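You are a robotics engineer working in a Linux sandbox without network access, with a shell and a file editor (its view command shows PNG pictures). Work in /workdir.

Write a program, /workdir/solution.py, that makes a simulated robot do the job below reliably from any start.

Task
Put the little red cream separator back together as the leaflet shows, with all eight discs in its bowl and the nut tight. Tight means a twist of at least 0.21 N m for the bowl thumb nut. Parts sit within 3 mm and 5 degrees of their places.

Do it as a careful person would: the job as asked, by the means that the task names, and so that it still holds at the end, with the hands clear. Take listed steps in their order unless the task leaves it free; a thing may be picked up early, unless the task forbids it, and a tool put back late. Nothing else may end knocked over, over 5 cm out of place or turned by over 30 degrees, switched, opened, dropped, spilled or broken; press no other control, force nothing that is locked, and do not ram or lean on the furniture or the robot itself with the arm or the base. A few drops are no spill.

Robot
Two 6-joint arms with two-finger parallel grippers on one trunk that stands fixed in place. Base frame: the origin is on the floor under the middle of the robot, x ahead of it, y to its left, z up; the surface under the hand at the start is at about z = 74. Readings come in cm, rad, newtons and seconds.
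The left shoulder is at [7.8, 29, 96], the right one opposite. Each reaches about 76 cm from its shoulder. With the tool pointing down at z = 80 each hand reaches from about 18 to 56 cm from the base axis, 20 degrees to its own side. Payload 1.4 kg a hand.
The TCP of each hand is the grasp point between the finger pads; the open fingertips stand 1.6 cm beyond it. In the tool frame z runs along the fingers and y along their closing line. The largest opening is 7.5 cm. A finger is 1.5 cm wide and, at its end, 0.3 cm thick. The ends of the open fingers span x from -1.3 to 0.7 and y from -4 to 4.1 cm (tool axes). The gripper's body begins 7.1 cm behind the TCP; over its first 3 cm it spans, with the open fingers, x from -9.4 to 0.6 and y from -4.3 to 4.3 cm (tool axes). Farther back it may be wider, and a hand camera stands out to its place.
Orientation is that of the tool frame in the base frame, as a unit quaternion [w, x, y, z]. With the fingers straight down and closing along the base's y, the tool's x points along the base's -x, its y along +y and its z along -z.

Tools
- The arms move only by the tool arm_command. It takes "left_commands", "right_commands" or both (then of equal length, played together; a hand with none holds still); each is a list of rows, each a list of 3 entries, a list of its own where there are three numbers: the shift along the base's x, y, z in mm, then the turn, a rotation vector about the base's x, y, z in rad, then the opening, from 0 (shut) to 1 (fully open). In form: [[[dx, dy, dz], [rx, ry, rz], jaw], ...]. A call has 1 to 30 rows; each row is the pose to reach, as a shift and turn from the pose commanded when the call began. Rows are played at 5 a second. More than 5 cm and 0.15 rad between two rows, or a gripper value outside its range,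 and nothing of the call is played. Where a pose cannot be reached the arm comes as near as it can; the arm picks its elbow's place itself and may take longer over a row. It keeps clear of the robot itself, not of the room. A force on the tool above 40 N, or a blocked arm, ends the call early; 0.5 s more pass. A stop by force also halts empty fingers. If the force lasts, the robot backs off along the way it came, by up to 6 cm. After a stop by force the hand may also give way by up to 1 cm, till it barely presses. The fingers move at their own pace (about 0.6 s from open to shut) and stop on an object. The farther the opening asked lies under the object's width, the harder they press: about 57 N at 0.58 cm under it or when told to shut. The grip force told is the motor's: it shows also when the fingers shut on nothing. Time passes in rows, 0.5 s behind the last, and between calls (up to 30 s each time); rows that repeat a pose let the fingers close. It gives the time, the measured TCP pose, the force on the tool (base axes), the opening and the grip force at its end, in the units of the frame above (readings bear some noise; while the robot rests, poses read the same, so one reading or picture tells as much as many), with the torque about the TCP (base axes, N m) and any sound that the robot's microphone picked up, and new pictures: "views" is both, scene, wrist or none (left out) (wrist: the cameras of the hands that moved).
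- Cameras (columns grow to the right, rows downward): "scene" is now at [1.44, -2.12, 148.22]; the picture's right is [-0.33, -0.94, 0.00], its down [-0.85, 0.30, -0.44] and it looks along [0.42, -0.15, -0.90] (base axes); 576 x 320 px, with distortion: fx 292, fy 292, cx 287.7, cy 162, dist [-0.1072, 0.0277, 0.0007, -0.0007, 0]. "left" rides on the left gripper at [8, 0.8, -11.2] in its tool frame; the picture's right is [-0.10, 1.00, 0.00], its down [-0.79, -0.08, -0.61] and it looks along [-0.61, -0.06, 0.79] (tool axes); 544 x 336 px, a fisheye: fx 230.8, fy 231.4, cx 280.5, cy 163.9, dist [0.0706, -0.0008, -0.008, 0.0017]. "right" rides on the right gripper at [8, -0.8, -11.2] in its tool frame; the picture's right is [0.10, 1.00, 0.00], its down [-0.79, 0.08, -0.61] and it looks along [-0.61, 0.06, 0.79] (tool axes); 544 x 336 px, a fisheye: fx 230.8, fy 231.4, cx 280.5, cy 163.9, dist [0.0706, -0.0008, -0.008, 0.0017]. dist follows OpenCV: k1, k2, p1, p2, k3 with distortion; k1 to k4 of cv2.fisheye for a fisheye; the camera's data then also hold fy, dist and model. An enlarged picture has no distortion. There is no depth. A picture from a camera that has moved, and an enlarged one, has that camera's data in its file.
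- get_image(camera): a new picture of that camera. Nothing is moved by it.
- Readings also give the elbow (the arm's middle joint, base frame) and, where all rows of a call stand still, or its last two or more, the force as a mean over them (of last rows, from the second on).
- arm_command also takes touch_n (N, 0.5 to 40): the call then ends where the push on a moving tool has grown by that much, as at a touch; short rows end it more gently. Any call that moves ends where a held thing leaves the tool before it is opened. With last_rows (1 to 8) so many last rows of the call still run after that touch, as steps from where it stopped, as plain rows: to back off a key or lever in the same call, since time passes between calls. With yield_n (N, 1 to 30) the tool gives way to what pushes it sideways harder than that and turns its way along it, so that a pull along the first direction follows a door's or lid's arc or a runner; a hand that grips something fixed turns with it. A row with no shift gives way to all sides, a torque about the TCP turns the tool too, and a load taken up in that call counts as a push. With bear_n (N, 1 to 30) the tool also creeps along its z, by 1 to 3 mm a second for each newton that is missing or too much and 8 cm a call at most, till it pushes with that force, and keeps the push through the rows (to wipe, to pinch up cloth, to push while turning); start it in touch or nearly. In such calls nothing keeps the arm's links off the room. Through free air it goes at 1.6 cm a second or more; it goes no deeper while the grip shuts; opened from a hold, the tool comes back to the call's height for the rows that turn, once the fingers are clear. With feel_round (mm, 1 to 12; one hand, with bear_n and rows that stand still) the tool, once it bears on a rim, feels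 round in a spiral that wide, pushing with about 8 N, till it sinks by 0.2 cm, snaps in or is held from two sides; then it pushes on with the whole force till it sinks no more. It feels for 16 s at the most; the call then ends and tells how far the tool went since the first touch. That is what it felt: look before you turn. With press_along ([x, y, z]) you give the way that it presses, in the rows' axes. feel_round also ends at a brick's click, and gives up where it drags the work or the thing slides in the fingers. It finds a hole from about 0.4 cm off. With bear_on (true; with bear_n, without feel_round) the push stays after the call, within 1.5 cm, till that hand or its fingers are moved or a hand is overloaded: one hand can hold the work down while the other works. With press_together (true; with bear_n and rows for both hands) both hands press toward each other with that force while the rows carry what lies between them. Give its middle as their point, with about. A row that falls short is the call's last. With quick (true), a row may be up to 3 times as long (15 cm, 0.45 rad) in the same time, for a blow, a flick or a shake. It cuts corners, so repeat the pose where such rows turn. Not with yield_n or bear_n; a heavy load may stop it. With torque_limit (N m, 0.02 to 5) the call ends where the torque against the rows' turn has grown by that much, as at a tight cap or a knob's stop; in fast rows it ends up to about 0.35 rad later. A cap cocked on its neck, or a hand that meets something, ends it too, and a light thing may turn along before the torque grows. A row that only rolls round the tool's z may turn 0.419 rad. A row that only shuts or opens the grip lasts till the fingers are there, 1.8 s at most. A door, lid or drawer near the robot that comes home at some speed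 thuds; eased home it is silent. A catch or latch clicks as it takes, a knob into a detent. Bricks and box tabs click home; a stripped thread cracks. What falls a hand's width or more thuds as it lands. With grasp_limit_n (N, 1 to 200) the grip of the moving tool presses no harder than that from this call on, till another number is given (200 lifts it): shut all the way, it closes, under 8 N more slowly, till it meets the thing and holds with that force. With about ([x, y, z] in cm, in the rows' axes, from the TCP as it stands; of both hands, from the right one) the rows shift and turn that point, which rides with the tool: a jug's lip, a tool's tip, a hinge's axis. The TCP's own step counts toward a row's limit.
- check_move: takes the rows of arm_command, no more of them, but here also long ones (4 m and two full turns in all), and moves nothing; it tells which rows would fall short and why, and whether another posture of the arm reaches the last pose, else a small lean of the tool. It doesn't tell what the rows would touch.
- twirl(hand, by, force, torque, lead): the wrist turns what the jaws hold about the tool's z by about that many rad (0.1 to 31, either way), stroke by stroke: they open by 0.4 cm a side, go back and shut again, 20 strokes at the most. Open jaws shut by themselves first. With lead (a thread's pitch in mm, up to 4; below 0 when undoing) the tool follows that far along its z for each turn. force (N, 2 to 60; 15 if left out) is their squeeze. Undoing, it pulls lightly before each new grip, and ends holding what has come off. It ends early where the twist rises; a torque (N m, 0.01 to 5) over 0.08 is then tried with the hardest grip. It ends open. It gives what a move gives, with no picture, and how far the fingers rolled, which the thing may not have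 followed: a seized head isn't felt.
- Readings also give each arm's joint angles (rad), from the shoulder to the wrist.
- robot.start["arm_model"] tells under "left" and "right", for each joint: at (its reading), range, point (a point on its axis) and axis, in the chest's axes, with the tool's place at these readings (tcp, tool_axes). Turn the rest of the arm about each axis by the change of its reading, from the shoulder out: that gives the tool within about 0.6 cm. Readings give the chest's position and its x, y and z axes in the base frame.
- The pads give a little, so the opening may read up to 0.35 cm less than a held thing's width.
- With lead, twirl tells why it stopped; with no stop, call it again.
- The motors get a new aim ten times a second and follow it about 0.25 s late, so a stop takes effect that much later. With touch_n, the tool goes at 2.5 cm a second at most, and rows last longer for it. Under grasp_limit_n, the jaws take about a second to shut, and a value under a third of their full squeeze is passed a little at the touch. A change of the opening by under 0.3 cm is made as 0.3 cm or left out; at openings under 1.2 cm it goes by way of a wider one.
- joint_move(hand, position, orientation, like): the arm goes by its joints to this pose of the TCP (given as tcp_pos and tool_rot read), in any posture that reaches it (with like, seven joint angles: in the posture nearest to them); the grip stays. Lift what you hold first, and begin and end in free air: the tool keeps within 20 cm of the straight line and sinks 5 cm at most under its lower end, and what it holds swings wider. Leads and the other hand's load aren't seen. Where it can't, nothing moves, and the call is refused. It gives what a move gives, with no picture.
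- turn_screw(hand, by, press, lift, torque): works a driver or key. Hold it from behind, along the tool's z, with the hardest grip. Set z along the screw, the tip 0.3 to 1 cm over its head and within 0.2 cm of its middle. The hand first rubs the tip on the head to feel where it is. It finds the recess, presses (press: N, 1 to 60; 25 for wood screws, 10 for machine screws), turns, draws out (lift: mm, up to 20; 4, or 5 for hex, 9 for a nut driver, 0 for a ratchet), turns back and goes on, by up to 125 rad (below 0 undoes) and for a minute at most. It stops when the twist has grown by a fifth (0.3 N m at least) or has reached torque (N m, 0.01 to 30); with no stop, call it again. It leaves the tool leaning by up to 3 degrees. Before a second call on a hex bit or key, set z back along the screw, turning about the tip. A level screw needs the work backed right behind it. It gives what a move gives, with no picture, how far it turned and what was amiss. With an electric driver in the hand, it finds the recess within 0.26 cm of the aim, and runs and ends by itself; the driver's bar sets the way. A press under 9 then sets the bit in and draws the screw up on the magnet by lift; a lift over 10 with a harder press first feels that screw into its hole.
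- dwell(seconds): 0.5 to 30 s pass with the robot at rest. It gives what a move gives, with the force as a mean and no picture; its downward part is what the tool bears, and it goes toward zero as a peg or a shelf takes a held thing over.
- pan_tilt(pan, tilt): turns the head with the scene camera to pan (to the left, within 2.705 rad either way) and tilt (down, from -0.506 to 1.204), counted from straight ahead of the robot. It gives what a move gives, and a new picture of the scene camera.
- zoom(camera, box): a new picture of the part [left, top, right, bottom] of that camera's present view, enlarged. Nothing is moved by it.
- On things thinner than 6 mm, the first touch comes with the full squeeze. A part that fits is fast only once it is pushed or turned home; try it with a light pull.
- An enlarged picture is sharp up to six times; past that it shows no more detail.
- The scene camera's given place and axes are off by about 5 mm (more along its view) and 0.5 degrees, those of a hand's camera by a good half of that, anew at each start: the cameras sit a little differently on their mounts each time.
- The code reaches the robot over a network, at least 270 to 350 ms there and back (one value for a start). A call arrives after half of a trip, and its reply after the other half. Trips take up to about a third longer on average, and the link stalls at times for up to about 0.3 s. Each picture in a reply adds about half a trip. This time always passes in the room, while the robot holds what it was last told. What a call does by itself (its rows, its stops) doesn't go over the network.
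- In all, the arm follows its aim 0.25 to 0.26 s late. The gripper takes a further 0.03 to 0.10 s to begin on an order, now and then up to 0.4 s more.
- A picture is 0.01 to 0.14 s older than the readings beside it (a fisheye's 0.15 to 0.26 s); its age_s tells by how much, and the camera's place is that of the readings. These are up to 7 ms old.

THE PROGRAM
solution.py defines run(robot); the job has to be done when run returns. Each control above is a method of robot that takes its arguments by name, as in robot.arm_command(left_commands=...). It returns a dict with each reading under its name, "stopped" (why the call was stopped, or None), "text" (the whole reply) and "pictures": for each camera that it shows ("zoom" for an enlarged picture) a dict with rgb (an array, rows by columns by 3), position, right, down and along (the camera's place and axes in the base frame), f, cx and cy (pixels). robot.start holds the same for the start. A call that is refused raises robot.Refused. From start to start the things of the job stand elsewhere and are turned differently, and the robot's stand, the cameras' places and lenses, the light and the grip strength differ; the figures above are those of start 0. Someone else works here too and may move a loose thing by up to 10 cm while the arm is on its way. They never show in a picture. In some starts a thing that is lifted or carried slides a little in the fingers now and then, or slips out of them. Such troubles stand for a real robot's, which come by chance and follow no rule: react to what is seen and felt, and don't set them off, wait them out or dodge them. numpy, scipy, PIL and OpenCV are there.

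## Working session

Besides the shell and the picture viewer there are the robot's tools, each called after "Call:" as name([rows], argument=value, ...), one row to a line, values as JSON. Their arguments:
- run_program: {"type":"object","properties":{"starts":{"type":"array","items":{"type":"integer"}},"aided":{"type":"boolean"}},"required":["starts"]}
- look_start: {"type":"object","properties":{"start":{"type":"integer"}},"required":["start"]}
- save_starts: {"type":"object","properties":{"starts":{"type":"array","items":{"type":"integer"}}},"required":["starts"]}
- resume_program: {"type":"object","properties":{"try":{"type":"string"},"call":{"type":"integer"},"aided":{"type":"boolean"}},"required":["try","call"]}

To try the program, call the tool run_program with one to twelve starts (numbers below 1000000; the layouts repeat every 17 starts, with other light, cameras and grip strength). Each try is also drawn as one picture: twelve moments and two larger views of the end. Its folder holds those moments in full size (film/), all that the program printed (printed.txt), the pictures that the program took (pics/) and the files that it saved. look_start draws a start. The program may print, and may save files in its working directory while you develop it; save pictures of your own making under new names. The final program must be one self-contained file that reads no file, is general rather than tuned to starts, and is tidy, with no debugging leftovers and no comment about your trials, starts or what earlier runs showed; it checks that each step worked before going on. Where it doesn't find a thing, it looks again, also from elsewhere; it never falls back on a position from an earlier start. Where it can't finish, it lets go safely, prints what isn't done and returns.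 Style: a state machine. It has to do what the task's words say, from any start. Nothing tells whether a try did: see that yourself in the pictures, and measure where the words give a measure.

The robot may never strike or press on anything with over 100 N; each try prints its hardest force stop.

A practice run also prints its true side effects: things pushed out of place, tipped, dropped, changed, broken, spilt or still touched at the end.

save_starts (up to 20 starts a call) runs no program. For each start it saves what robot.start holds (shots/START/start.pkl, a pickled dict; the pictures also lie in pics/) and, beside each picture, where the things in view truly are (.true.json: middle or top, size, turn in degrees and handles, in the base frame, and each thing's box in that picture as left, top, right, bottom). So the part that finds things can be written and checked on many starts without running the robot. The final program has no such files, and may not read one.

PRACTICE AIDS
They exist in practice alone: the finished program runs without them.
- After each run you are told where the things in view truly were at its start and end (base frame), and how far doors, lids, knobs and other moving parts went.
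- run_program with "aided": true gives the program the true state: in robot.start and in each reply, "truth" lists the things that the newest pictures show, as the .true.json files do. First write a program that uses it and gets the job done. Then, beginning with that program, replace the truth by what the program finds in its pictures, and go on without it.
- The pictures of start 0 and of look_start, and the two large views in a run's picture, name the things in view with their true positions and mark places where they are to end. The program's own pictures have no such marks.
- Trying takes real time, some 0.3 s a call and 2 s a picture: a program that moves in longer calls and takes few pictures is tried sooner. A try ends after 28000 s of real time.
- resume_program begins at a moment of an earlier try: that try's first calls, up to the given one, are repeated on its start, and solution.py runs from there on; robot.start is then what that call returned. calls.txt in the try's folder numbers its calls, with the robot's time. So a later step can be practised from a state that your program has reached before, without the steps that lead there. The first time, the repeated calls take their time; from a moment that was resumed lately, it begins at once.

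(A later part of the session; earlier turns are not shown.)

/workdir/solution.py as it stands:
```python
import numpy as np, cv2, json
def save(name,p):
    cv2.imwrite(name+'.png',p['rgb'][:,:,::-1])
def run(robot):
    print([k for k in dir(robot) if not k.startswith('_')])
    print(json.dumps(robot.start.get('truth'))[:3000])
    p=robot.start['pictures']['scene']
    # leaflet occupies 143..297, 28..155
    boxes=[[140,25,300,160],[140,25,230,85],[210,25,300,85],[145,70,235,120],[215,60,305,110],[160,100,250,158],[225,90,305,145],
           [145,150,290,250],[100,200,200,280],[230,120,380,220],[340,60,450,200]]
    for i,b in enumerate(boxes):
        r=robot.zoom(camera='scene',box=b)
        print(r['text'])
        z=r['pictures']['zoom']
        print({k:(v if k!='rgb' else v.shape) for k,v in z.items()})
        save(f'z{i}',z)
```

Call:
run_program(starts=[14], aided=true)

```text
start 14: the program ran to its end; ended at 5 s after 11 calls; force stops 0; side effects: none; picture: runs/003_start14/film.png
truly, at the start (base frame, cm): separator stand middle [51.0, -15.0, 79.4], turned -90.0 degrees; bowl base middle [52.7, -1.4, 79.8], turned 90.0 degrees; bowl ring middle [60.0, 6.5, 76.1], turned -90.0 degrees; cone disc middle [37.0, -1.5, 76.7], turned -90.0 degrees; cone disc middle [37.0, 6.5, 76.7], turned -90.0 degrees; cone disc middle [37.0, 14.5, 76.7], turned -90.0 degrees; cone disc middle [37.0, 22.5, 76.7], turned -90.0 degrees; cone disc middle [44.5, -1.5, 76.7], turned -90.0 degrees; cone disc middle [44.5, 6.5, 76.7], turned -90.0 degrees; cone disc middle [44.5, 14.5, 76.7], turned -90.0 degrees; cone disc middle [44.5, 22.5, 76.7], turned -90.0 degrees; dividing disc middle [52.2, 6.5, 77.2], turned -90.0 degrees; bowl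 hood middle [56.2, 14.6, 77.9], turned 85.0 degrees; skim milk spout middle [38.5, -33.1, 77.5], turned -90.0 degrees; cream spout middle [50.5, -33.1, 77.0], turned -90.0 degrees; float chamber middle [38.4, -57.7, 77.0], turned 91.0 degrees
truly, at the end (base frame, cm): separator stand middle [51.0, -15.0, 79.4], turned -90.0 degrees; bowl base middle [52.7, -1.4, 79.8], turned 90.0 degrees; bowl ring middle [60.0, 6.5, 76.1], turned -90.0 degrees; cone disc middle [37.0, -1.5, 76.7], turned -90.0 degrees; cone disc middle [37.0, 6.5, 76.7], turned -90.0 degrees; cone disc middle [37.0, 14.5, 76.7], turned -90.0 degrees; cone disc middle [37.0, 22.5, 76.7], turned -90.0 degrees; cone disc middle [44.5, -1.5, 76.7], turned -90.0 degrees; cone disc middle [44.5, 6.5, 76.7], turned -90.0 degrees; cone disc middle [44.5, 14.5, 76.7], turned -90.0 degrees; cone disc middle [44.5, 22.5, 76.7], turned -90.0 degrees; dividing disc middle [52.2, 6.5, 77.2], turned -90.0 degrees; bowl hood middle [56.2, 14.6, 77.9], turned 85.0 degrees; skim milk spout middle [38.5, -33.1, 77.5], turned -90.0 degrees; cream spout middle [50.5, -33.1, 77.0], turned -90.0 degrees; float chamber middle [38.4, -57.7, 77.0], turned 91.0 degrees
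]), 'f': 1500.1, 'cx': 457.4, 'cy': 710.8, 'age_s': 0.041, 'rgb': (320, 576, 3)}
6.04 times; it has an f, cx and cy of its own
{'position': array([  2.43,  -2.79, 149.46]), 'right': array([-0.3685, -0.9296,  0.    ]), 'down': array([-0.7482,  0.2966, -0.5935]), 'along': array([ 0.5517, -0.2187, -0.8048]), 'f': 1799.1, 'cx': 893.6, 'cy': 575.0, 'age_s': 0.053, 'rgb': (320, 576, 3)}
6.18 times; it has an f, cx and cy of its own
{'position': array([  2.43,  -2.79, 149.46]), 'right': array([-0.3685, -0.9296,  0.    ]), 'down': array([-0.7482,  0.2966, -0.5935]), 'along': array([ 0.5517, -0.2187, -0.8048]), 'f': 1839.8, 'cx': 462.1, 'cy': 642.1, 'age_s': 0.03, 'rgb': (320, 576, 3)}
5.37 times; it has an f, cx and cy of its own
{'position': array([  2.43,  -2.79, 149.46]), 'right': array([-0.3685, -0.9296,  0.    ]), 'down': array([-0.7482,  0.2966, -0.5935]), 'along': array([ 0.5517, -0.2187, -0.8048]), 'f': 1600.1, 'cx': 740.3, 'cy': 341.3, 'age_s': 0.042, 'rgb': (320, 576, 3)}
5.74 times; it has an f, cx and cy of its own
{'position': array([  2.43,  -2.79, 149.46]), 'right': array([-0.3685, -0.9296,  0.    ]), 'down': array([-0.7482,  0.2966, -0.5935]), 'along': array([ 0.5517, -0.2187, -0.8048]), 'f': 1708.9, 'cx': 419.7, 'cy': 417.3, 'age_s': 0.043, 'rgb': (320, 576, 3)}
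3.10 times; it has an f, cx and cy of its own
{'position': array([  2.43,  -2.79, 149.46]), 'right': array([-0.3685, -0.9296,  0.    ]), 'down': array([-0.7482,  0.2966, -0.5935]), 'along': array([ 0.5517, -0.2187, -0.8048]), 'f': 923.9, 'cx': 512.7, 'cy': 38.2, 'age_s': 0.035, 'rgb': (320, 576, 3)}
3.71 times; it has an f, cx and cy of its own
{'position': array([  2.43,  -2.79, 149.46]), 'right': array([-0.3685, -0.9296,  0.    ]), 'down': array([-0.7482,  0.2966, -0.5935]), 'along': array([ 0.5517, -0.2187, -0.8048]), 'f': 1105.8, 'cx': 820.3, 'cy': -142.5, 'age_s': 0.023, 'rgb': (320, 576, 3)}
3.16 times; it has an f, cx and cy of its own
{'position': array([  2.43,  -2.79, 149.46]), 'right': array([-0.3685, -0.9296,  0.    ]), 'down': array([-0.7482,  0.2966, -0.5935]), 'along': array([ 0.5517, -0.2187, -0.8048]), 'f': 940.4, 'cx': 231.7, 'cy': 134.4, 'age_s': 0.024, 'rgb': (320, 576, 3)}
2.19 times; it has an f, cx and cy of its own
{'position': array([  2.43,  -2.79, 149.46]), 'right': array([-0.3685, -0.9296,  0.    ]), 'down': array([-0.7482,  0.2966, -0.5935]), 'along': array([ 0.5517, -0.2187, -0.8048]), 'f': 652.7, 'cx': 44.2, 'cy': 233.9, 'age_s': 0.036, 'rgb': (320, 576, 3)}
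```

```bash
cd /workdir; ls runs/003_start14 runs/003_start14/pics; head -c 1500 runs/003_start14/printed.txt; cat runs/003_start14/calls.txt; cat > dev/mont.py <<'E'
import sys
from PIL import Image
def mont(files,out,cols=2,scale=1.0):
    ims=[Image.open(f).convert('RGB') for f in files]
    if scale!=1: ims=[i.resize((int(i.width*scale),int(i.height*scale)),Image.LANCZOS) for i in ims]
    w=max(i.width for i in ims);h=max(i.height for i in ims)
    rows=(len(ims)+cols-1)//cols
    W=Image.new('RGB',(w*cols,h*rows))
    for j,im in enumerate(ims): W.paste(im,(w*(j%cols),h*(j//cols)))
    W.save(out)
if __name__=='__main__':
    mont(sys.argv[4:],sys.argv[1],int(sys.argv[2]),float(sys.argv[3]))
E
python3 dev/mont.py dev/out/a.png 2 1.5 runs/003_start14/z{1,2,3,4,5,6}.png
```

```text
runs/003_start14:
calls.txt
film
film.png
pics
printed.txt
solution.py
z0.png
z1.png
z10.png
z2.png
z3.png
z4.png
z5.png
z6.png
z7.png
z8.png
z9.png

runs/003_start14/pics:
000_left.json
000_left.png
000_right.json
000_right.png
000_scene.json
000_scene.png
001_zoom.json
001_zoom.png
002_zoom.json
002_zoom.png
003_zoom.json
003_zoom.png
004_zoom.json
004_zoom.png
005_zoom.json
005_zoom.png
006_zoom.json
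006_zoom.png
007_zoom.json
007_zoom.png
008_zoom.json
008_zoom.png
009_zoom.json
009_zoom.png
010_zoom.json
010_zoom.png
011_zoom.json
011_zoom.png
['Refused', 'start']
[{"name": "separator stand", "centre": [51.0, -15.0, 79.4], "size": [13.6, 13.6, 9.0], "yaw": -90.0, "tilt": 0, "foot_top_z": [74.9, 83.9]}, {"name": "bowl base", "centre": [52.7, -1.4, 79.8], "size": [6.2, 6.2, 9.8], "yaw": 90.0, "tilt": 0, "foot_top_z": [74.9, 84.6]}, {"name": "bowl ring", "centre": [60.0, 6.5, 76.1], "size": [5.9, 5.9, 0.4], "yaw": -90.0, "tilt": 0, "foot_top_z": [75.9, 76.3]}, {"name": "cone disc", "centre": [37.0, -1.5, 76.7], "size": [4.9, 4.9, 1.2], "yaw": -90.0, "tilt": 0, "foot_top_z": [76.1, 77.3]}, {"name": "cone disc", "centre": [37.0, 6.5, 76.7], "size": [4.9, 4.9, 1.2], "yaw": -90.0, "tilt": 0, "foot_top_z": [76.1, 77.3]}, {"name": "cone disc", "centre": [37.0, 14.5, 76.7], "size": [4.9, 4.9, 1.2], "yaw": -90.0, "tilt": 0, "foot_top_z": [76.1, 77.3]}, {"name": "cone disc", "centre": [37.0, 22.5, 76.7], "size": [4.9, 4.9, 1.2], "yaw": -90.0, "tilt": 0, "foot_top_z": [76.1, 77.3]}, {"name": "cone disc", "centre": [44.5, -1.5, 76.7], "size": [4.9, 4.9, 1.2], "yaw": -90.0, "tilt": 0, "foot_top_z": [76.1, 77.3]}, {"name": "cone disc", "centre": [44.5, 6.5, 76.7], "size": [4.9, 4.9, 1.2], "yaw": -90.0, "tilt": 0, "foot_top_z": [76.1, 77.3]}, {"name": "cone disc", "centre": [44.5, 14.5, 76.7], "size": [4.9, 4.9, 1.2], "yaw": -90.0, "tilt": 0, "foot_top_z": [76.1, 77.3]}, {"name": "cone disc", "centre": [44.5, 22.5, 76.7], "size": [4.9, 4.9, 1.2], "yaw": -90.0, "tilt": 0, "foot_top_z": [76.1, 77.3]}, {"name": "dividing disc", "centr1 0.2 s zoom
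2 0.7 s zoom
3 1.1 s zoom
4 1.6 s zoom
5 2.1 s zoom
6 2.6 s zoom
7 3.0 s zoom
8 3.5 s zoom
9 4.0 s zoom
10 4.5 s zoom
11 5.0 s zoom
```

View /workdir/dev/out/a.png

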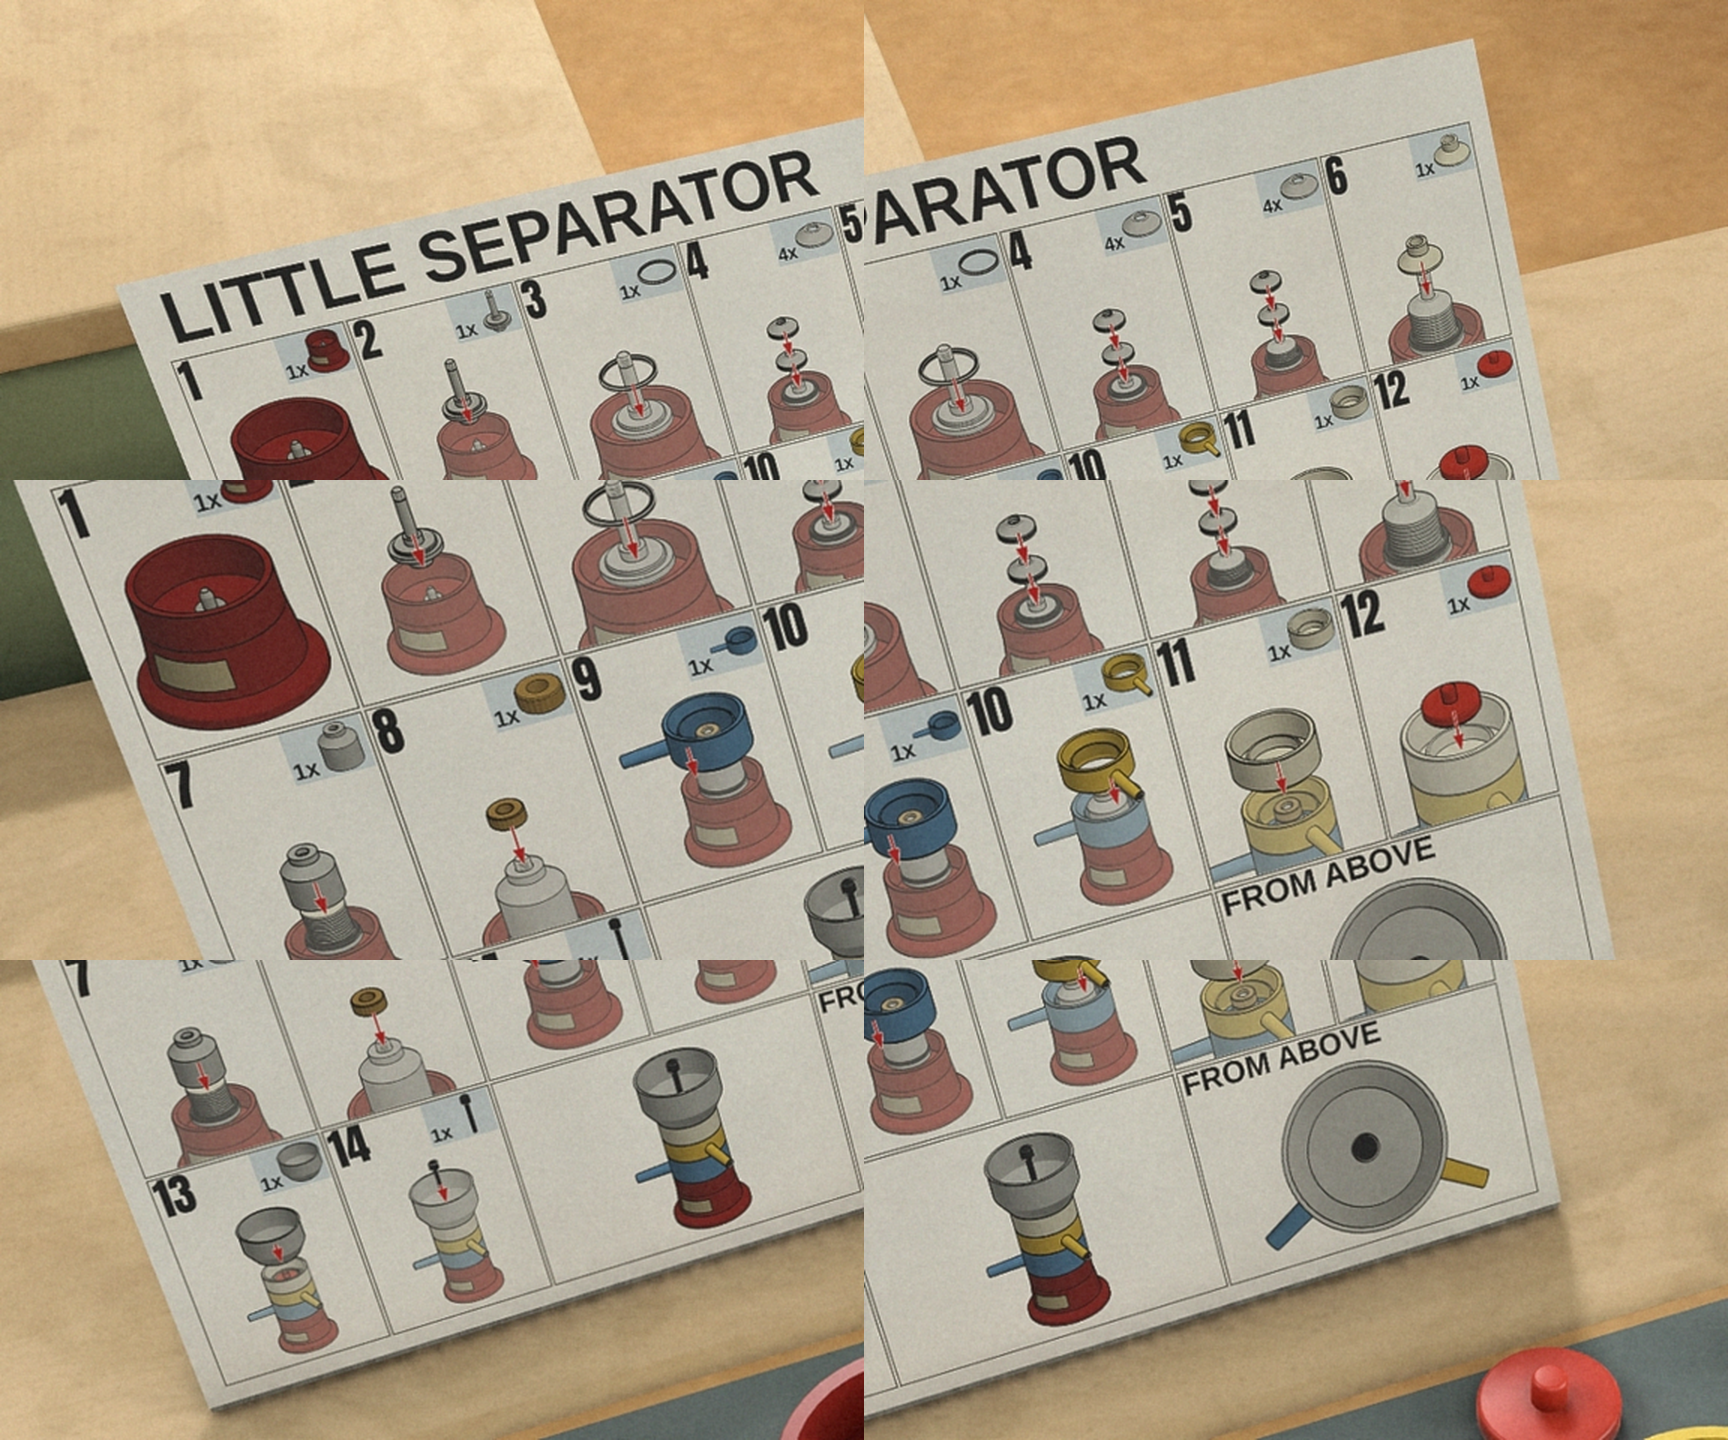

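```bash
cd /workdir; python3 dev/mont.py dev/out/a.png 2 1.5 runs/003_start14/z{7,8,9,10}.png; python3 - <<'E'
import json
s=open('/workdir/runs/003_start14/printed.txt').read()
print(s[1500:3200])
E
```

```text
e": [52.2, 6.5, 77.2], "size": [4.9, 4.9, 2.2], "yaw": -90.0, "tilt": 0, "foot_top_z": [76.1, 78.3]}, {"name": "bowl hood", "centre": [56.2, 14.6, 77.9], "size": [5.9, 5.9, 6.0], "yaw": 85.0, "tilt": 0, "foot_top_z": [74.9, 80.9]}, {"name": "skim milk spout", "centre": [38.5, -33.1, 77.5], "size": [16.5, 10.4, 5.2], "yaw": -90.0, "tilt": 0, "foot_top_z": [74.9, 80.1]}, {"name": "cream spout", "centre": [50.5, -33.1, 77.0], "size": [16.5, 10.4, 4.2], "yaw": -90.0, "tilt": 0, "foot_top_z": [74.9, 79.1]}, {"name": "float chamber", "centre": [38.4, -57.7, 77.0], "size": [10.4, 10.4, 4.3], "yaw": 91.0, "tilt": 0, "foot_top_z": [74.9, 79.2]}]
2.26 times; it has an f, cx and cy of its own
{'position': array([  2.43,  -2.79, 149.46]), 'right': array([-0.3685, -0.9296,  0.    ]), 'down': array([-0.7482,  0.2966, -0.5935]), 'along': array([ 0.5517, -0.2187, -0.8048]), 'f': 672.2, 'cx': 448.3, 'cy': 324.4, 'age_s': 0.048, 'rgb': (320, 576, 3)}
4.86 times; it has an f, cx and cy of its own
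{'position': array([  2.43,  -2.79, 149.46]), 'right': array([-0.3685, -0.9296,  0.    ]), 'down': array([-0.7482,  0.2966, -0.5935]), 'along': array([ 0.5517, -0.2187, -0.8048]), 'f': 1446.6, 'cx': 805.3, 'cy': 698.2, 'age_s': 0.026, 'rgb': (320, 576, 3)}
5.04 times; it has an f, cx and cy of its own
{'position': array([  2.43,  -2.79, 149.46]), 'right': array([-0.3685, -0.9296,  0.    ]), 'down': array([-0.7482,  0.2966, -0.5935]), 'along': array([ 0.5517, -0.2187, -0.8048]), 'f': 1500.1, 'cx': 457.4, 'cy': 710.8, 'age_s': 0.041, 'rgb': (320, 576, 3)}
6.04 times; it has an f, cx and cy of its own
{'position': array([  2.43,  -2.79, 149.46]), 'right': array([-0.3685, -0.9296,  0.    ]), 'down': ar
```

View /workdir/dev/out/a.png

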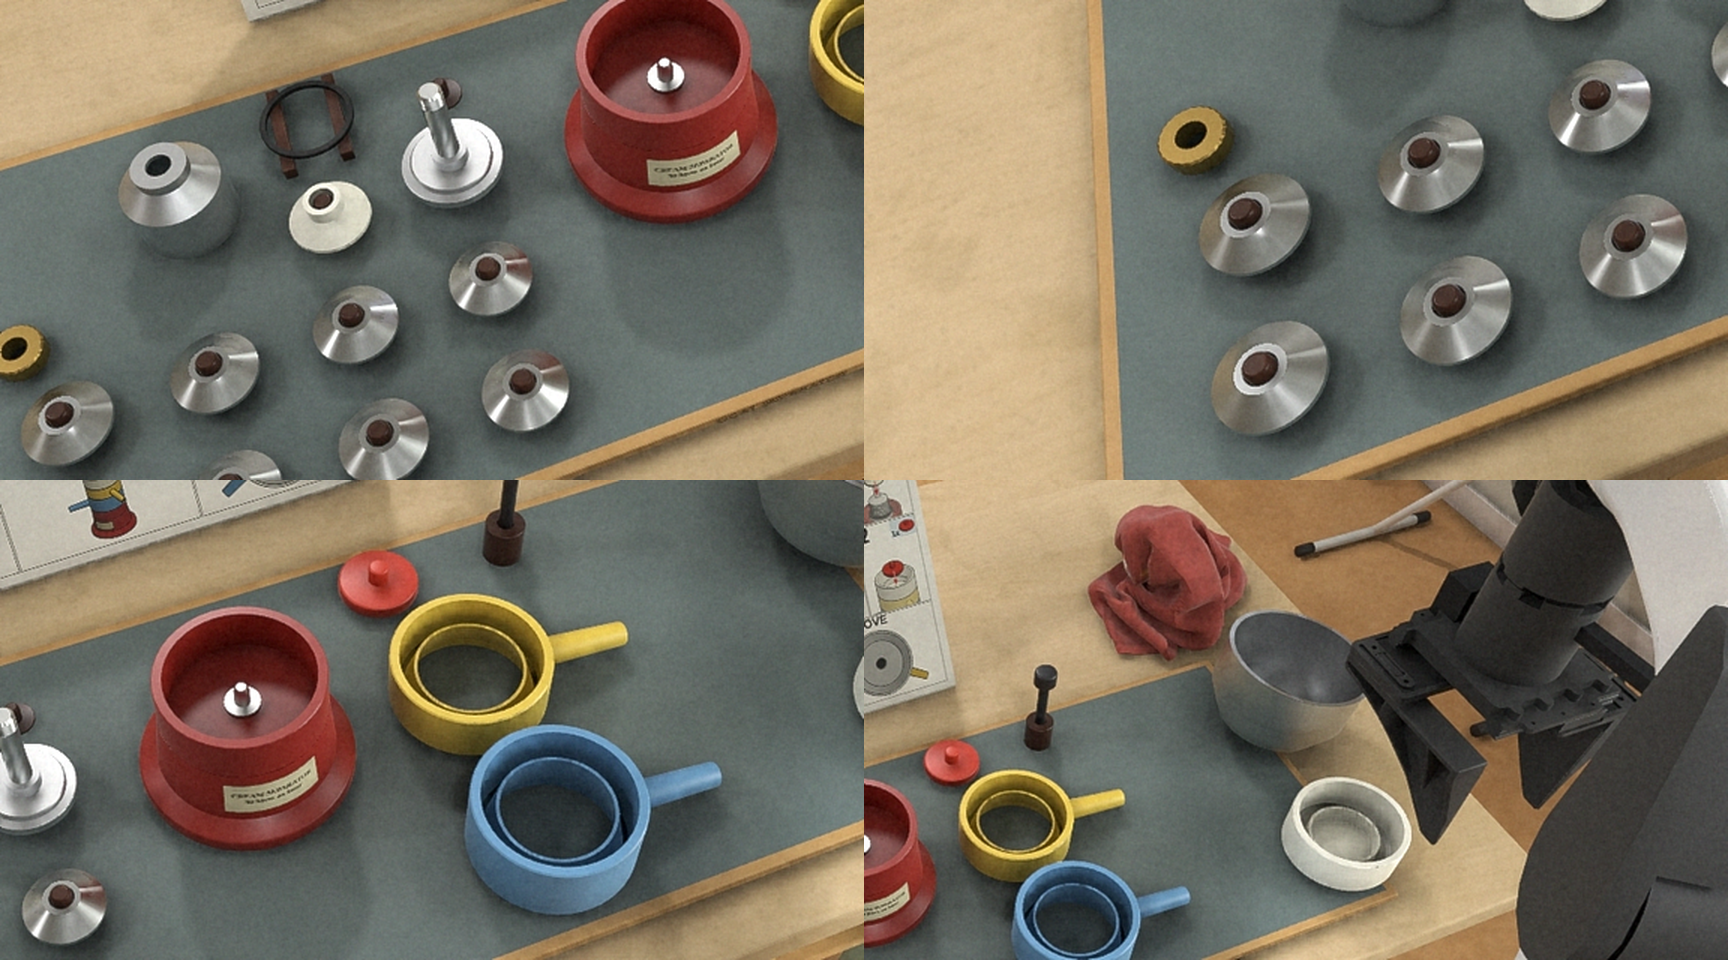

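View /workdir/runs/003_start14/film.png

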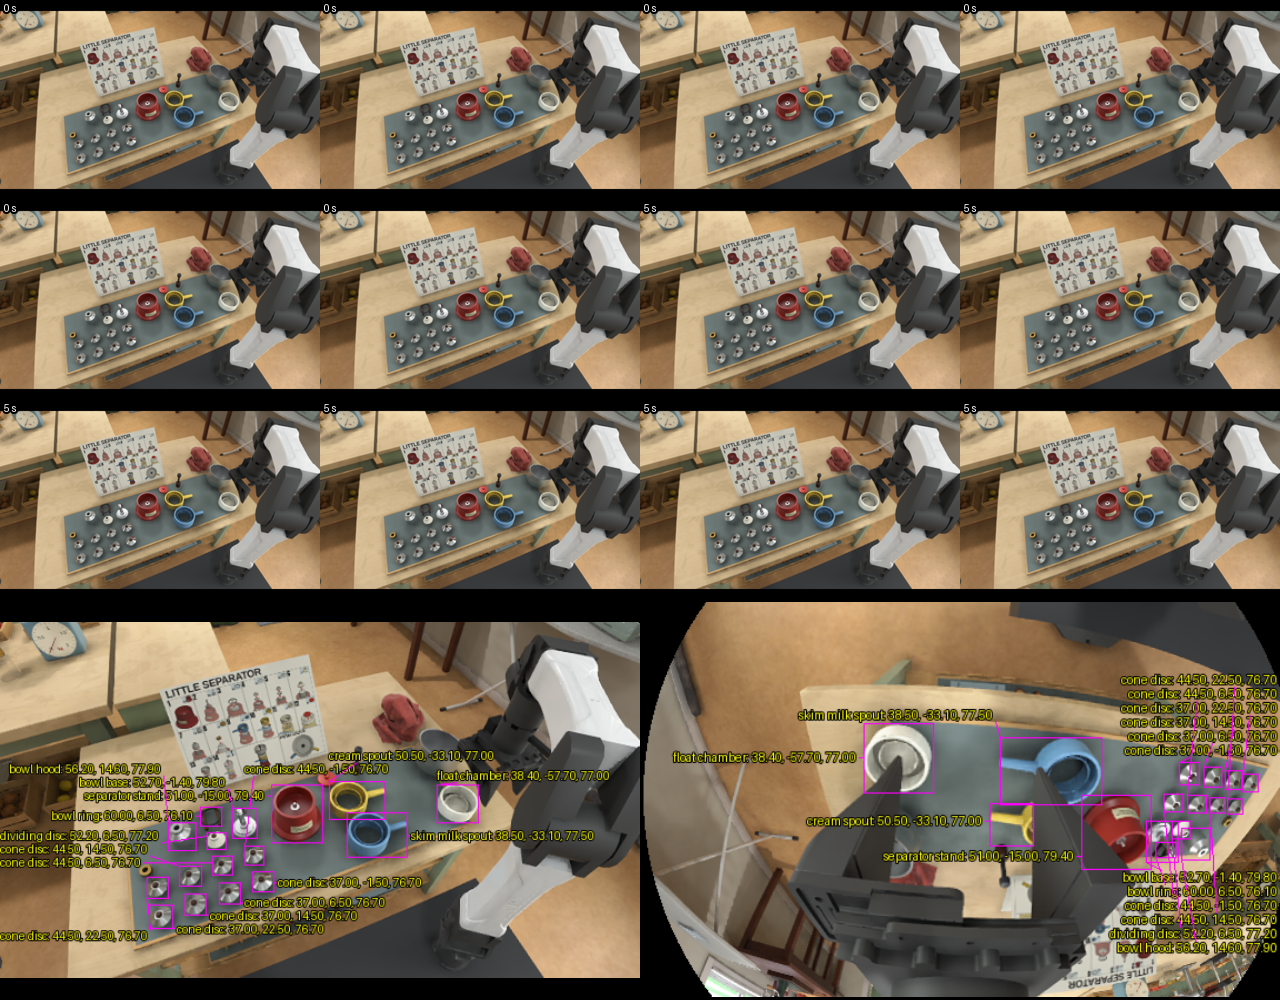

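```bash
cd /workdir; cat > dev/base.py <<'E'
import numpy as np, cv2, json, pickle, time
from scipy.spatial.transform import Rotation as Rot
np.set_printoptions(precision=2,suppress=True,linewidth=160)
R0=np.diag([-1.,1,-1])
def tool(head,tilt):
    return Rot.from_euler('ZY',[head,-tilt],degrees=True).as_matrix()@R0
def q2R(q): return Rot.from_quat([q[1],q[2],q[3],q[0]]).as_matrix()
def rv(R): return Rot.from_matrix(R).as_rotvec()
class Dev:
    def __init__(s,robot):
        s.r=robot; s.last=dict(robot.start); s.log=[]; s.n=0
        s.cmd={h:s.pose(h) for h in('left','right')}; s.jaw={'left':1.,'right':1.}
    def pose(s,h): return np.array(s.last[h+'_tcp_pos']),q2R(s.last[h+'_tool_rot'])
    def call(s,name,**k):
        r=getattr(s.r,name)(**k); s.n+=1
        s.last.update({a:b for a,b in r.items() if a!='pictures'})
        s.log.append((s.n,name,k,{a:b for a,b in r.items() if a!='pictures'}))
        return r
    def go(s,h,p,R=None,jaw=None,step=3.,hold=1,show=True,**k):
        p0,Rc=s.cmd[h]; p=np.array(p,float); R=Rc if R is None else R
        if jaw is not None: s.jaw[h]=jaw
        w=rv(R@Rc.T); d=p-p0
        n=int(max(1,np.ceil(np.linalg.norm(d)/step),np.ceil(np.linalg.norm(w)/0.13)))
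        i=0
        while i<n:
            m=min(28-hold,n-i)
            rows=[[list(d*10*j/n),list(w*j/n),s.jaw[h]] for j in range(1,m+1)]
            i+=m
            if i==n: rows+=[rows[-1]]*hold
            r=s.call('arm_command',**{h+'_commands':rows},**k)
            if r['stopped']: print('STOPPED',r['stopped']); break
        s.cmd[h]=(p,R)
        pm,Rm=s.pose(h)
        if show: print(s.n,h,'cmd',p,'err',pm-p,'roterr',np.degrees(rv(Rm@R.T)),'F',r[h+'_force'],'w',r[h+'_width'],'q',r[h+'_joint angles'])
        return r
    def pic(s,c): 
        r=s.call('get_image',camera=c); return r['pictures'][c]
    def zoom(s,c,box): return s.call('zoom',camera=c,box=[float(b) for b in box])['pictures']['zoom']
    def done(s): pickle.dump(s.log,open('log.pkl','wb'))
def project(p,X):
    X=np.atleast_2d(X)-p['position']; c=np.stack([X@p['right'],X@p['down'],X@p['along']],1)
    m=p.get('model'); fy=p.get('fy',p['f'])
    if m=='fisheye':
        r=np.hypot(c[:,0],c[:,1]); t=np.arctan2(r,c[:,2]); k=p['dist']
        s=t*(1+k[0]*t**2+k[1]*t**4+k[2]*t**6+k[3]*t**8)/np.maximum(r,1e-9); x,y=c[:,0]*s,c[:,1]*s
    else:
        x,y=c[:,0]/c[:,2],c[:,1]/c[:,2]
        if m=='radial':
            k=p['dist']; r2=x*x+y*y; s=1+k[0]*r2+k[1]*r2**2+k[4]*r2**3
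            x,y=x*s+2*k[2]*x*y+k[3]*(r2+2*x*x),y*s+k[2]*(r2+2*y*y)+2*k[3]*x*y
    return np.stack([p['f']*x+p['cx'],fy*y+p['cy']],1)
def zoom_at(d,c,p,X,k):
    u=project(p,X)[0]; H,W=p['rgb'].shape[:2]; w,h=W/k/2,H/k/2
    u=np.clip(u,[w,h],[W-w,H-h])
    return d.zoom(c,[u[0]-w,u[1]-h,u[0]+w,u[1]+h])
E
cat > dev/e1.py <<'E'
def run(robot):
    d=Dev(robot)
    p=robot.start['pictures']['scene']
    for X in [(51,-15,82),(52.7,-1.4,80),(60,6.5,76),(56.2,14.6,78),(44.5,6.5,77),(38.5,-33,78),(50.5,-33,78),(38.4,-57.7,77),(58,-27,76),(60,-37,80)]:
        zoom_at(d,'scene',p,np.array(X),6)
    r=d.go('right',(30,-40,100),tool(0,0),views='wrist'); print(r['text'])
    d.go('right',(40,-22,95),tool(20,10),views='wrist')
    r=d.go('right',(49,-15,92),tool(20,15),views='wrist')
    p=r['pictures']['right']; z=zoom_at(d,'right',p,np.array((51,-15,80)),2); print({k:v for k,v in z.items() if k!='rgb'},{k:v for k,v in p.items() if k!='rgb'})
    zoom_at(d,'right',p,np.array((51,-15,80)),5)
    r=d.go('right',(55,-8,100),tool(10,50),views='wrist')
    p=r['pictures']['right']
    for u in [(200,110),(280,110),(360,110),(200,170),(280,170),(360,170)]:
        d.zoom('right',[u[0]-60,u[1]-37,u[0]+60,u[1]+37])
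    d.go('right',(40,-35,100),tool(0,20),views='wrist')
    d.go('left',(35,25,95),tool(-20,0),views='wrist')
    d.go('left',(44,14,88),tool(-20,10),views='wrist')
    r=d.go('left',(44.5,6.5,82),tool(-30,10),views='wrist')
    p=r['pictures']['left']; zoom_at(d,'left',p,np.array((44.5,6.5,77)),3)
    d.go('left',(44,6,90),tool(-30,30),views='wrist')
    r=d.go('left',(47,2,88),tool(-35,45),views='both')
    p=r['pictures']['left']; zoom_at(d,'left',p,np.array((52.7,-1.4,80)),2.5)
    d.done()
E
cat dev/base.py dev/e1.py > solution.py
```

```text
(no output)
```

Call:
run_program(starts=[14], aided=true)

```text
start 14: the program ran to its end; ended at 32 s after 30 calls; force stops 0; side effects: none; picture: runs/004_start14/film.png
truly, at the start (base frame, cm): separator stand middle [51.0, -15.0, 79.4], turned -90.0 degrees; bowl base middle [52.7, -1.4, 79.8], turned 90.0 degrees; bowl ring middle [60.0, 6.5, 76.1], turned -90.0 degrees; cone disc middle [37.0, -1.5, 76.7], turned -90.0 degrees; cone disc middle [37.0, 6.5, 76.7], turned -90.0 degrees; cone disc middle [37.0, 14.5, 76.7], turned -90.0 degrees; cone disc middle [37.0, 22.5, 76.7], turned -90.0 degrees; cone disc middle [44.5, -1.5, 76.7], turned -90.0 degrees; cone disc middle [44.5, 6.5, 76.7], turned -90.0 degrees; cone disc middle [44.5, 14.5, 76.7], turned -90.0 degrees; cone disc middle [44.5, 22.5, 76.7], turned -90.0 degrees; dividing disc middle [52.2, 6.5, 77.2], turned -90.0 degrees; bowl hood middle [56.2, 14.6, 77.9], turned 85.0 degrees; skim milk spout middle [38.5, -33.1, 77.5], turned -90.0 degrees; cream spout middle [50.5, -33.1, 77.0], turned -90.0 degrees; float chamber middle [38.4, -57.7, 77.0], turned 91.0 degrees
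truly, at the end (base frame, cm): separator stand middle [51.0, -15.0, 79.4], turned -90.0 degrees; bowl base middle [52.7, -1.4, 79.8], turned 90.0 degrees; bowl ring middle [60.0, 6.5, 76.1], turned -90.0 degrees; cone disc middle [37.0, -1.5, 76.7], turned -90.0 degrees; cone disc middle [37.0, 6.5, 76.7], turned -90.0 degrees; cone disc middle [37.0, 14.5, 76.7], turned -90.0 degrees; cone disc middle [37.0, 22.5, 76.7], turned -90.0 degrees; cone disc middle [44.5, -1.5, 76.7], turned -90.0 degrees; cone disc middle [44.5, 6.5, 76.7], turned -90.0 degrees; cone disc middle [44.5, 14.5, 76.7], turned -90.0 degrees; cone disc middle [44.5, 22.5, 76.7], turned -90.0 degrees; dividing disc middle [52.2, 6.5, 77.2], turned -90.0 degrees; bowl hood middle [56.2, 14.6, 77.9], turned 85.0 degrees; skim milk spout middle [38.5, -33.1, 77.5], turned -90.0 degrees; cream spout middle [50.5, -33.1, 77.0], turned -90.0 degrees; float chamber middle [38.4, -57.7, 77.0], turned 91.0 degrees

left_joint angles: [-0.489, 0.087, 0.0, 1.681, 1.365, 1.583, -0.489]
left_elbow: [9.82, 32.0, 122.31]
right_tcp_pos: [29.99, -40.07, 100.24]
right_tool_rot: [0.003, -0.001, 1.0, -0.003]
right_force: [-3.3, -0.2, -1.0]
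right_wrist_torque: [-0.02, -0.05, 0.02]
right_width: 7.51
right_grip_force: 0.1
right_joint angles: [-0.339, 0.108, 0.0, 1.621, 1.405, 1.574, -0.34]
right_elbow: [10.61, -31.62, 122.2]
right joints allow a turn about the tool's z of: [2.443, -1.745]
chest position: [-0.02, 0.01, 96.01]
chest axes: [[1.0, 0.0, 0.0], [0.0, 1.0, 0.0], [0.0, 0.0, 1.0]]
head pan, tilt: [-0.377, 0.935]
12 right cmd [ 40. -22.  95.] err [-0.18 -0.06  0.02] roterr [0.04 0.33 0.02] F [-2.5, -0.8, -0.3] w 7.51 q [0.234, 0.302, 0.0, 1.58, 1.093, 1.548, -0.113]
13 right cmd [ 49. -15.  92.] err [-0.01 -0.02  0.18] roterr [ 0.36 -0.11  0.37] F [-4.9, -3.2, -1.6] w 7.51 q [0.333, 0.663, 0.0, 1.159, 1.054, 1.56, -0.019]
{'position': array([ 39.33, -19.56, 100.8 ]), 'right': array([-0.43,  0.9 , -0.02]), 'down': array([0.53, 0.28, 0.8 ]), 'along': array([ 0.73,  0.34, -0.6 ]), 'f': 353.6, 'cx': 284.8, 'cy': 433.4, 'age_s': 0.175} {'position': array([ 39.33, -19.55, 100.8 ]), 'right': array([-0.43,  0.9 , -0.02]), 'down': array([0.53, 0.28, 0.8 ]), 'along': array([ 0.73,  0.34, -0.6 ]), 'f': 230.8, 'cx': 280.5, 'cy': 163.9, 'fy': 231.4, 'dist': array([ 0.07, -0.  , -0.01,  0.  ]), 'model': 'fisheye', 'age_s': 0.16}
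16 right cmd [ 55.  -8. 100.] err [ 0.1  -0.11 -0.24] roterr [-0.24  0.5  -0.09] F [6.8, 5.0, 2.0] w 7.51 q [0.473, 0.456, 0.0, 1.391, 0.454, 1.798, 0.195]
23 right cmd [ 40. -35. 100.] err [-0.08  0.05 -0.31] roterr [-0.19  0.55 -0.27] F [0.7, 0.4, -0.7] w 7.51 q [-0.15, 0.124, 0.0, 1.623, 1.058, 1.525, -0.138]
24 left cmd [35. 25. 95.] err [-0.25  0.07 -0.05] roterr [ 0.17  0.32 -0.04] F [-1.5, 1.0, -1.1] w 7.51 q [0.194, 0.253, 0.0, 1.662, 1.234, 1.571, -0.155]
25 left cmd [44. 14. 88.] err [-0.15  0.15  0.11] roterr [-0.4   0.28 -0.04] F [-5.6, 1.8, -1.2] w 7.51 q [0.393, 0.588, 0.0, 1.442, 0.941, 1.573, 0.044]
26 left cmd [44.5  6.5 82. ] err [-0.07  0.15  0.07] roterr [0.07 0.13 0.34] F [-1.9, 0.8, 0.2] w 7.51 q [0.546, 0.812, 0.0, 1.307, 0.85, 1.576, 0.028]
28 left cmd [44.  6. 90.] err [ 0.01  0.12 -0.34] roterr [-0.01  0.49  0.08] F [2.8, -1.6, -0.1] w 7.51 q [0.564, 0.419, 0.0, 1.688, 0.518, 1.588, 0.038]
29 left cmd [47.  2. 88.] err [0.09 0.11 0.36] roterr [-0.13 -0.03  0.33] F [1.4, -1.1, 0.4] w 7.51 q [0.593, 0.44, 0.0, 1.841, 0.073, 1.562, -0.007]
```

```bash
cd /workdir; ls runs; cat runs/004*/printed.txt; ls runs/004*/pics | grep png | tr '\n' ' '
```

```text
002_start14
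003_start14
004_start14
11 right cmd [ 30. -40. 100.] err [-0.01 -0.07  0.24] roterr [-0.34 -0.34  0.11] F [-3.3, -0.2, -1.0] w 7.51 q [-0.339, 0.108, 0.0, 1.621, 1.405, 1.574, -0.34]
clock: 6.3
left_tcp_pos: [27.77, 44.12, 99.36]
left_tool_rot: [0.002, 0.0, 1.0, 0.008]
left_force: [-1.0, -0.2, -0.5]
left_wrist_torque: [0.01, 0.03, 0.01]
left_width: 7.51
left_grip_force: 0.1
left_joint angles: [-0.489, 0.087, 0.0, 1.681, 1.365, 1.583, -0.489]
left_elbow: [9.82, 32.0, 122.31]
right_tcp_pos: [29.99, -40.07, 100.24]
right_tool_rot: [0.003, -0.001, 1.0, -0.003]
right_force: [-3.3, -0.2, -1.0]
right_wrist_torque: [-0.02, -0.05, 0.02]
right_width: 7.51
right_grip_force: 0.1
right_joint angles: [-0.339, 0.108, 0.0, 1.621, 1.405, 1.574, -0.34]
right_elbow: [10.61, -31.62, 122.2]
right joints allow a turn about the tool's z of: [2.443, -1.745]
chest position: [-0.02, 0.01, 96.01]
chest axes: [[1.0, 0.0, 0.0], [0.0, 1.0, 0.0], [0.0, 0.0, 1.0]]
head pan, tilt: [-0.377, 0.935]
12 right cmd [ 40. -22.  95.] err [-0.18 -0.06  0.02] roterr [0.04 0.33 0.02] F [-2.5, -0.8, -0.3] w 7.51 q [0.234, 0.302, 0.0, 1.58, 1.093, 1.548, -0.113]
13 right cmd [ 49. -15.  92.] err [-0.01 -0.02  0.18] roterr [ 0.36 -0.11  0.37] F [-4.9, -3.2, -1.6] w 7.51 q [0.333, 0.663, 0.0, 1.159, 1.054, 1.56, -0.019]
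{'position': array([ 39.33, -19.56, 100.8 ]), 'right': array([-0.43,  0.9 , -0.02]), 'down': array([0.53, 0.28, 0.8 ]), 'along': array([ 0.73,  0.34, -0.6 ]), 'f': 353.6, 'cx': 284.8, 'cy': 433.4, 'age_s': 0.175} {'position': array([ 39.33, -19.55, 100.8 ]), 'right': array([-0.43,  0.9 , -0.02]), 'down': array([0.53, 0.28, 0.8 ]), 'along': array([ 0.73,  0.34, -0.6 ]), 'f': 230.8, 'cx': 280.5, 'cy': 163.9, 'fy': 231.4, 'dist': array([ 0.07, -0.  , -0.01,  0.  ]), 'model': 'fisheye', 'age_s': 0.16}
16 right cmd [ 55.  -8. 100.] err [ 0.1  -0.11 -0.24] roterr [-0.24  0.5  -0.09] F [6.8, 5.0, 2.0] w 7.51 q [0.473, 0.456, 0.0, 1.391, 0.454, 1.798, 0.195]
23 right cmd [ 40. -35. 100.] err [-0.08  0.05 -0.31] roterr [-0.19  0.55 -0.27] F [0.7, 0.4, -0.7] w 7.51 q [-0.15, 0.124, 0.0, 1.623, 1.058, 1.525, -0.138]
24 left cmd [35. 25. 95.] err [-0.25  0.07 -0.05] roterr [ 0.17  0.32 -0.04] F [-1.5, 1.0, -1.1] w 7.51 q [0.194, 0.253, 0.0, 1.662, 1.234, 1.571, -0.155]
25 left cmd [44. 14. 88.] err [-0.15  0.15  0.11] roterr [-0.4   0.28 -0.04] F [-5.6, 1.8, -1.2] w 7.51 q [0.393, 0.588, 0.0, 1.442, 0.941, 1.573, 0.044]
26 left cmd [44.5  6.5 82. ] err [-0.07  0.15  0.07] roterr [0.07 0.13 0.34] F [-1.9, 0.8, 0.2] w 7.51 q [0.546, 0.812, 0.0, 1.307, 0.85, 1.576, 0.028]
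28 left cmd [44.  6. 90.] err [ 0.01  0.12 -0.34] roterr [-0.01  0.49  0.08] F [2.8, -1.6, -0.1] w 7.51 q [0.564, 0.419, 0.0, 1.688, 0.518, 1.588, 0.038]
29 left cmd [47.  2. 88.] err [0.09 0.11 0.36] roterr [-0.13 -0.03  0.33] F [1.4, -1.1, 0.4] w 7.51 q [0.593, 0.44, 0.0, 1.841, 0.073, 1.562, -0.007]
000_left.png 000_right.png 000_scene.png 001_zoom.png 002_zoom.png 003_zoom.png 004_zoom.png 005_zoom.png 006_zoom.png 007_zoom.png 008_zoom.png 009_zoom.png 010_zoom.png 011_right.png 013_right.png 014_right.png 015_zoom.png 017_zoom.png 018_right.png 019_zoom.png 020_zoom.png 021_zoom.png 022_zoom.png 023_zoom.png 024_zoom.png 026_right.png 027_left.png 029_left.png 030_left.png 031_zoom.png 032_left.png 034_left.png 034_scene.png 035_zoom.png 
```

```bash
cd /workdir; P=runs/004_start14/pics; python3 dev/mont.py dev/out/a.png 3 1 $P/00{1,2,3,4,5,6,7,8,9}_zoom.png $P/010_zoom.png $P/014_right.png $P/015_zoom.png $P/017_zoom.png $P/018_right.png $P/026_right.png;  python3 dev/mont.py dev/out/b.png 3 1 $P/0{19,20,21,22,23,24}_zoom.png $P/02{7,9}_left.png $P/030_left.png $P/031_zoom.png $P/034_*.png $P/035_zoom.png
```

```text
(no output)
```

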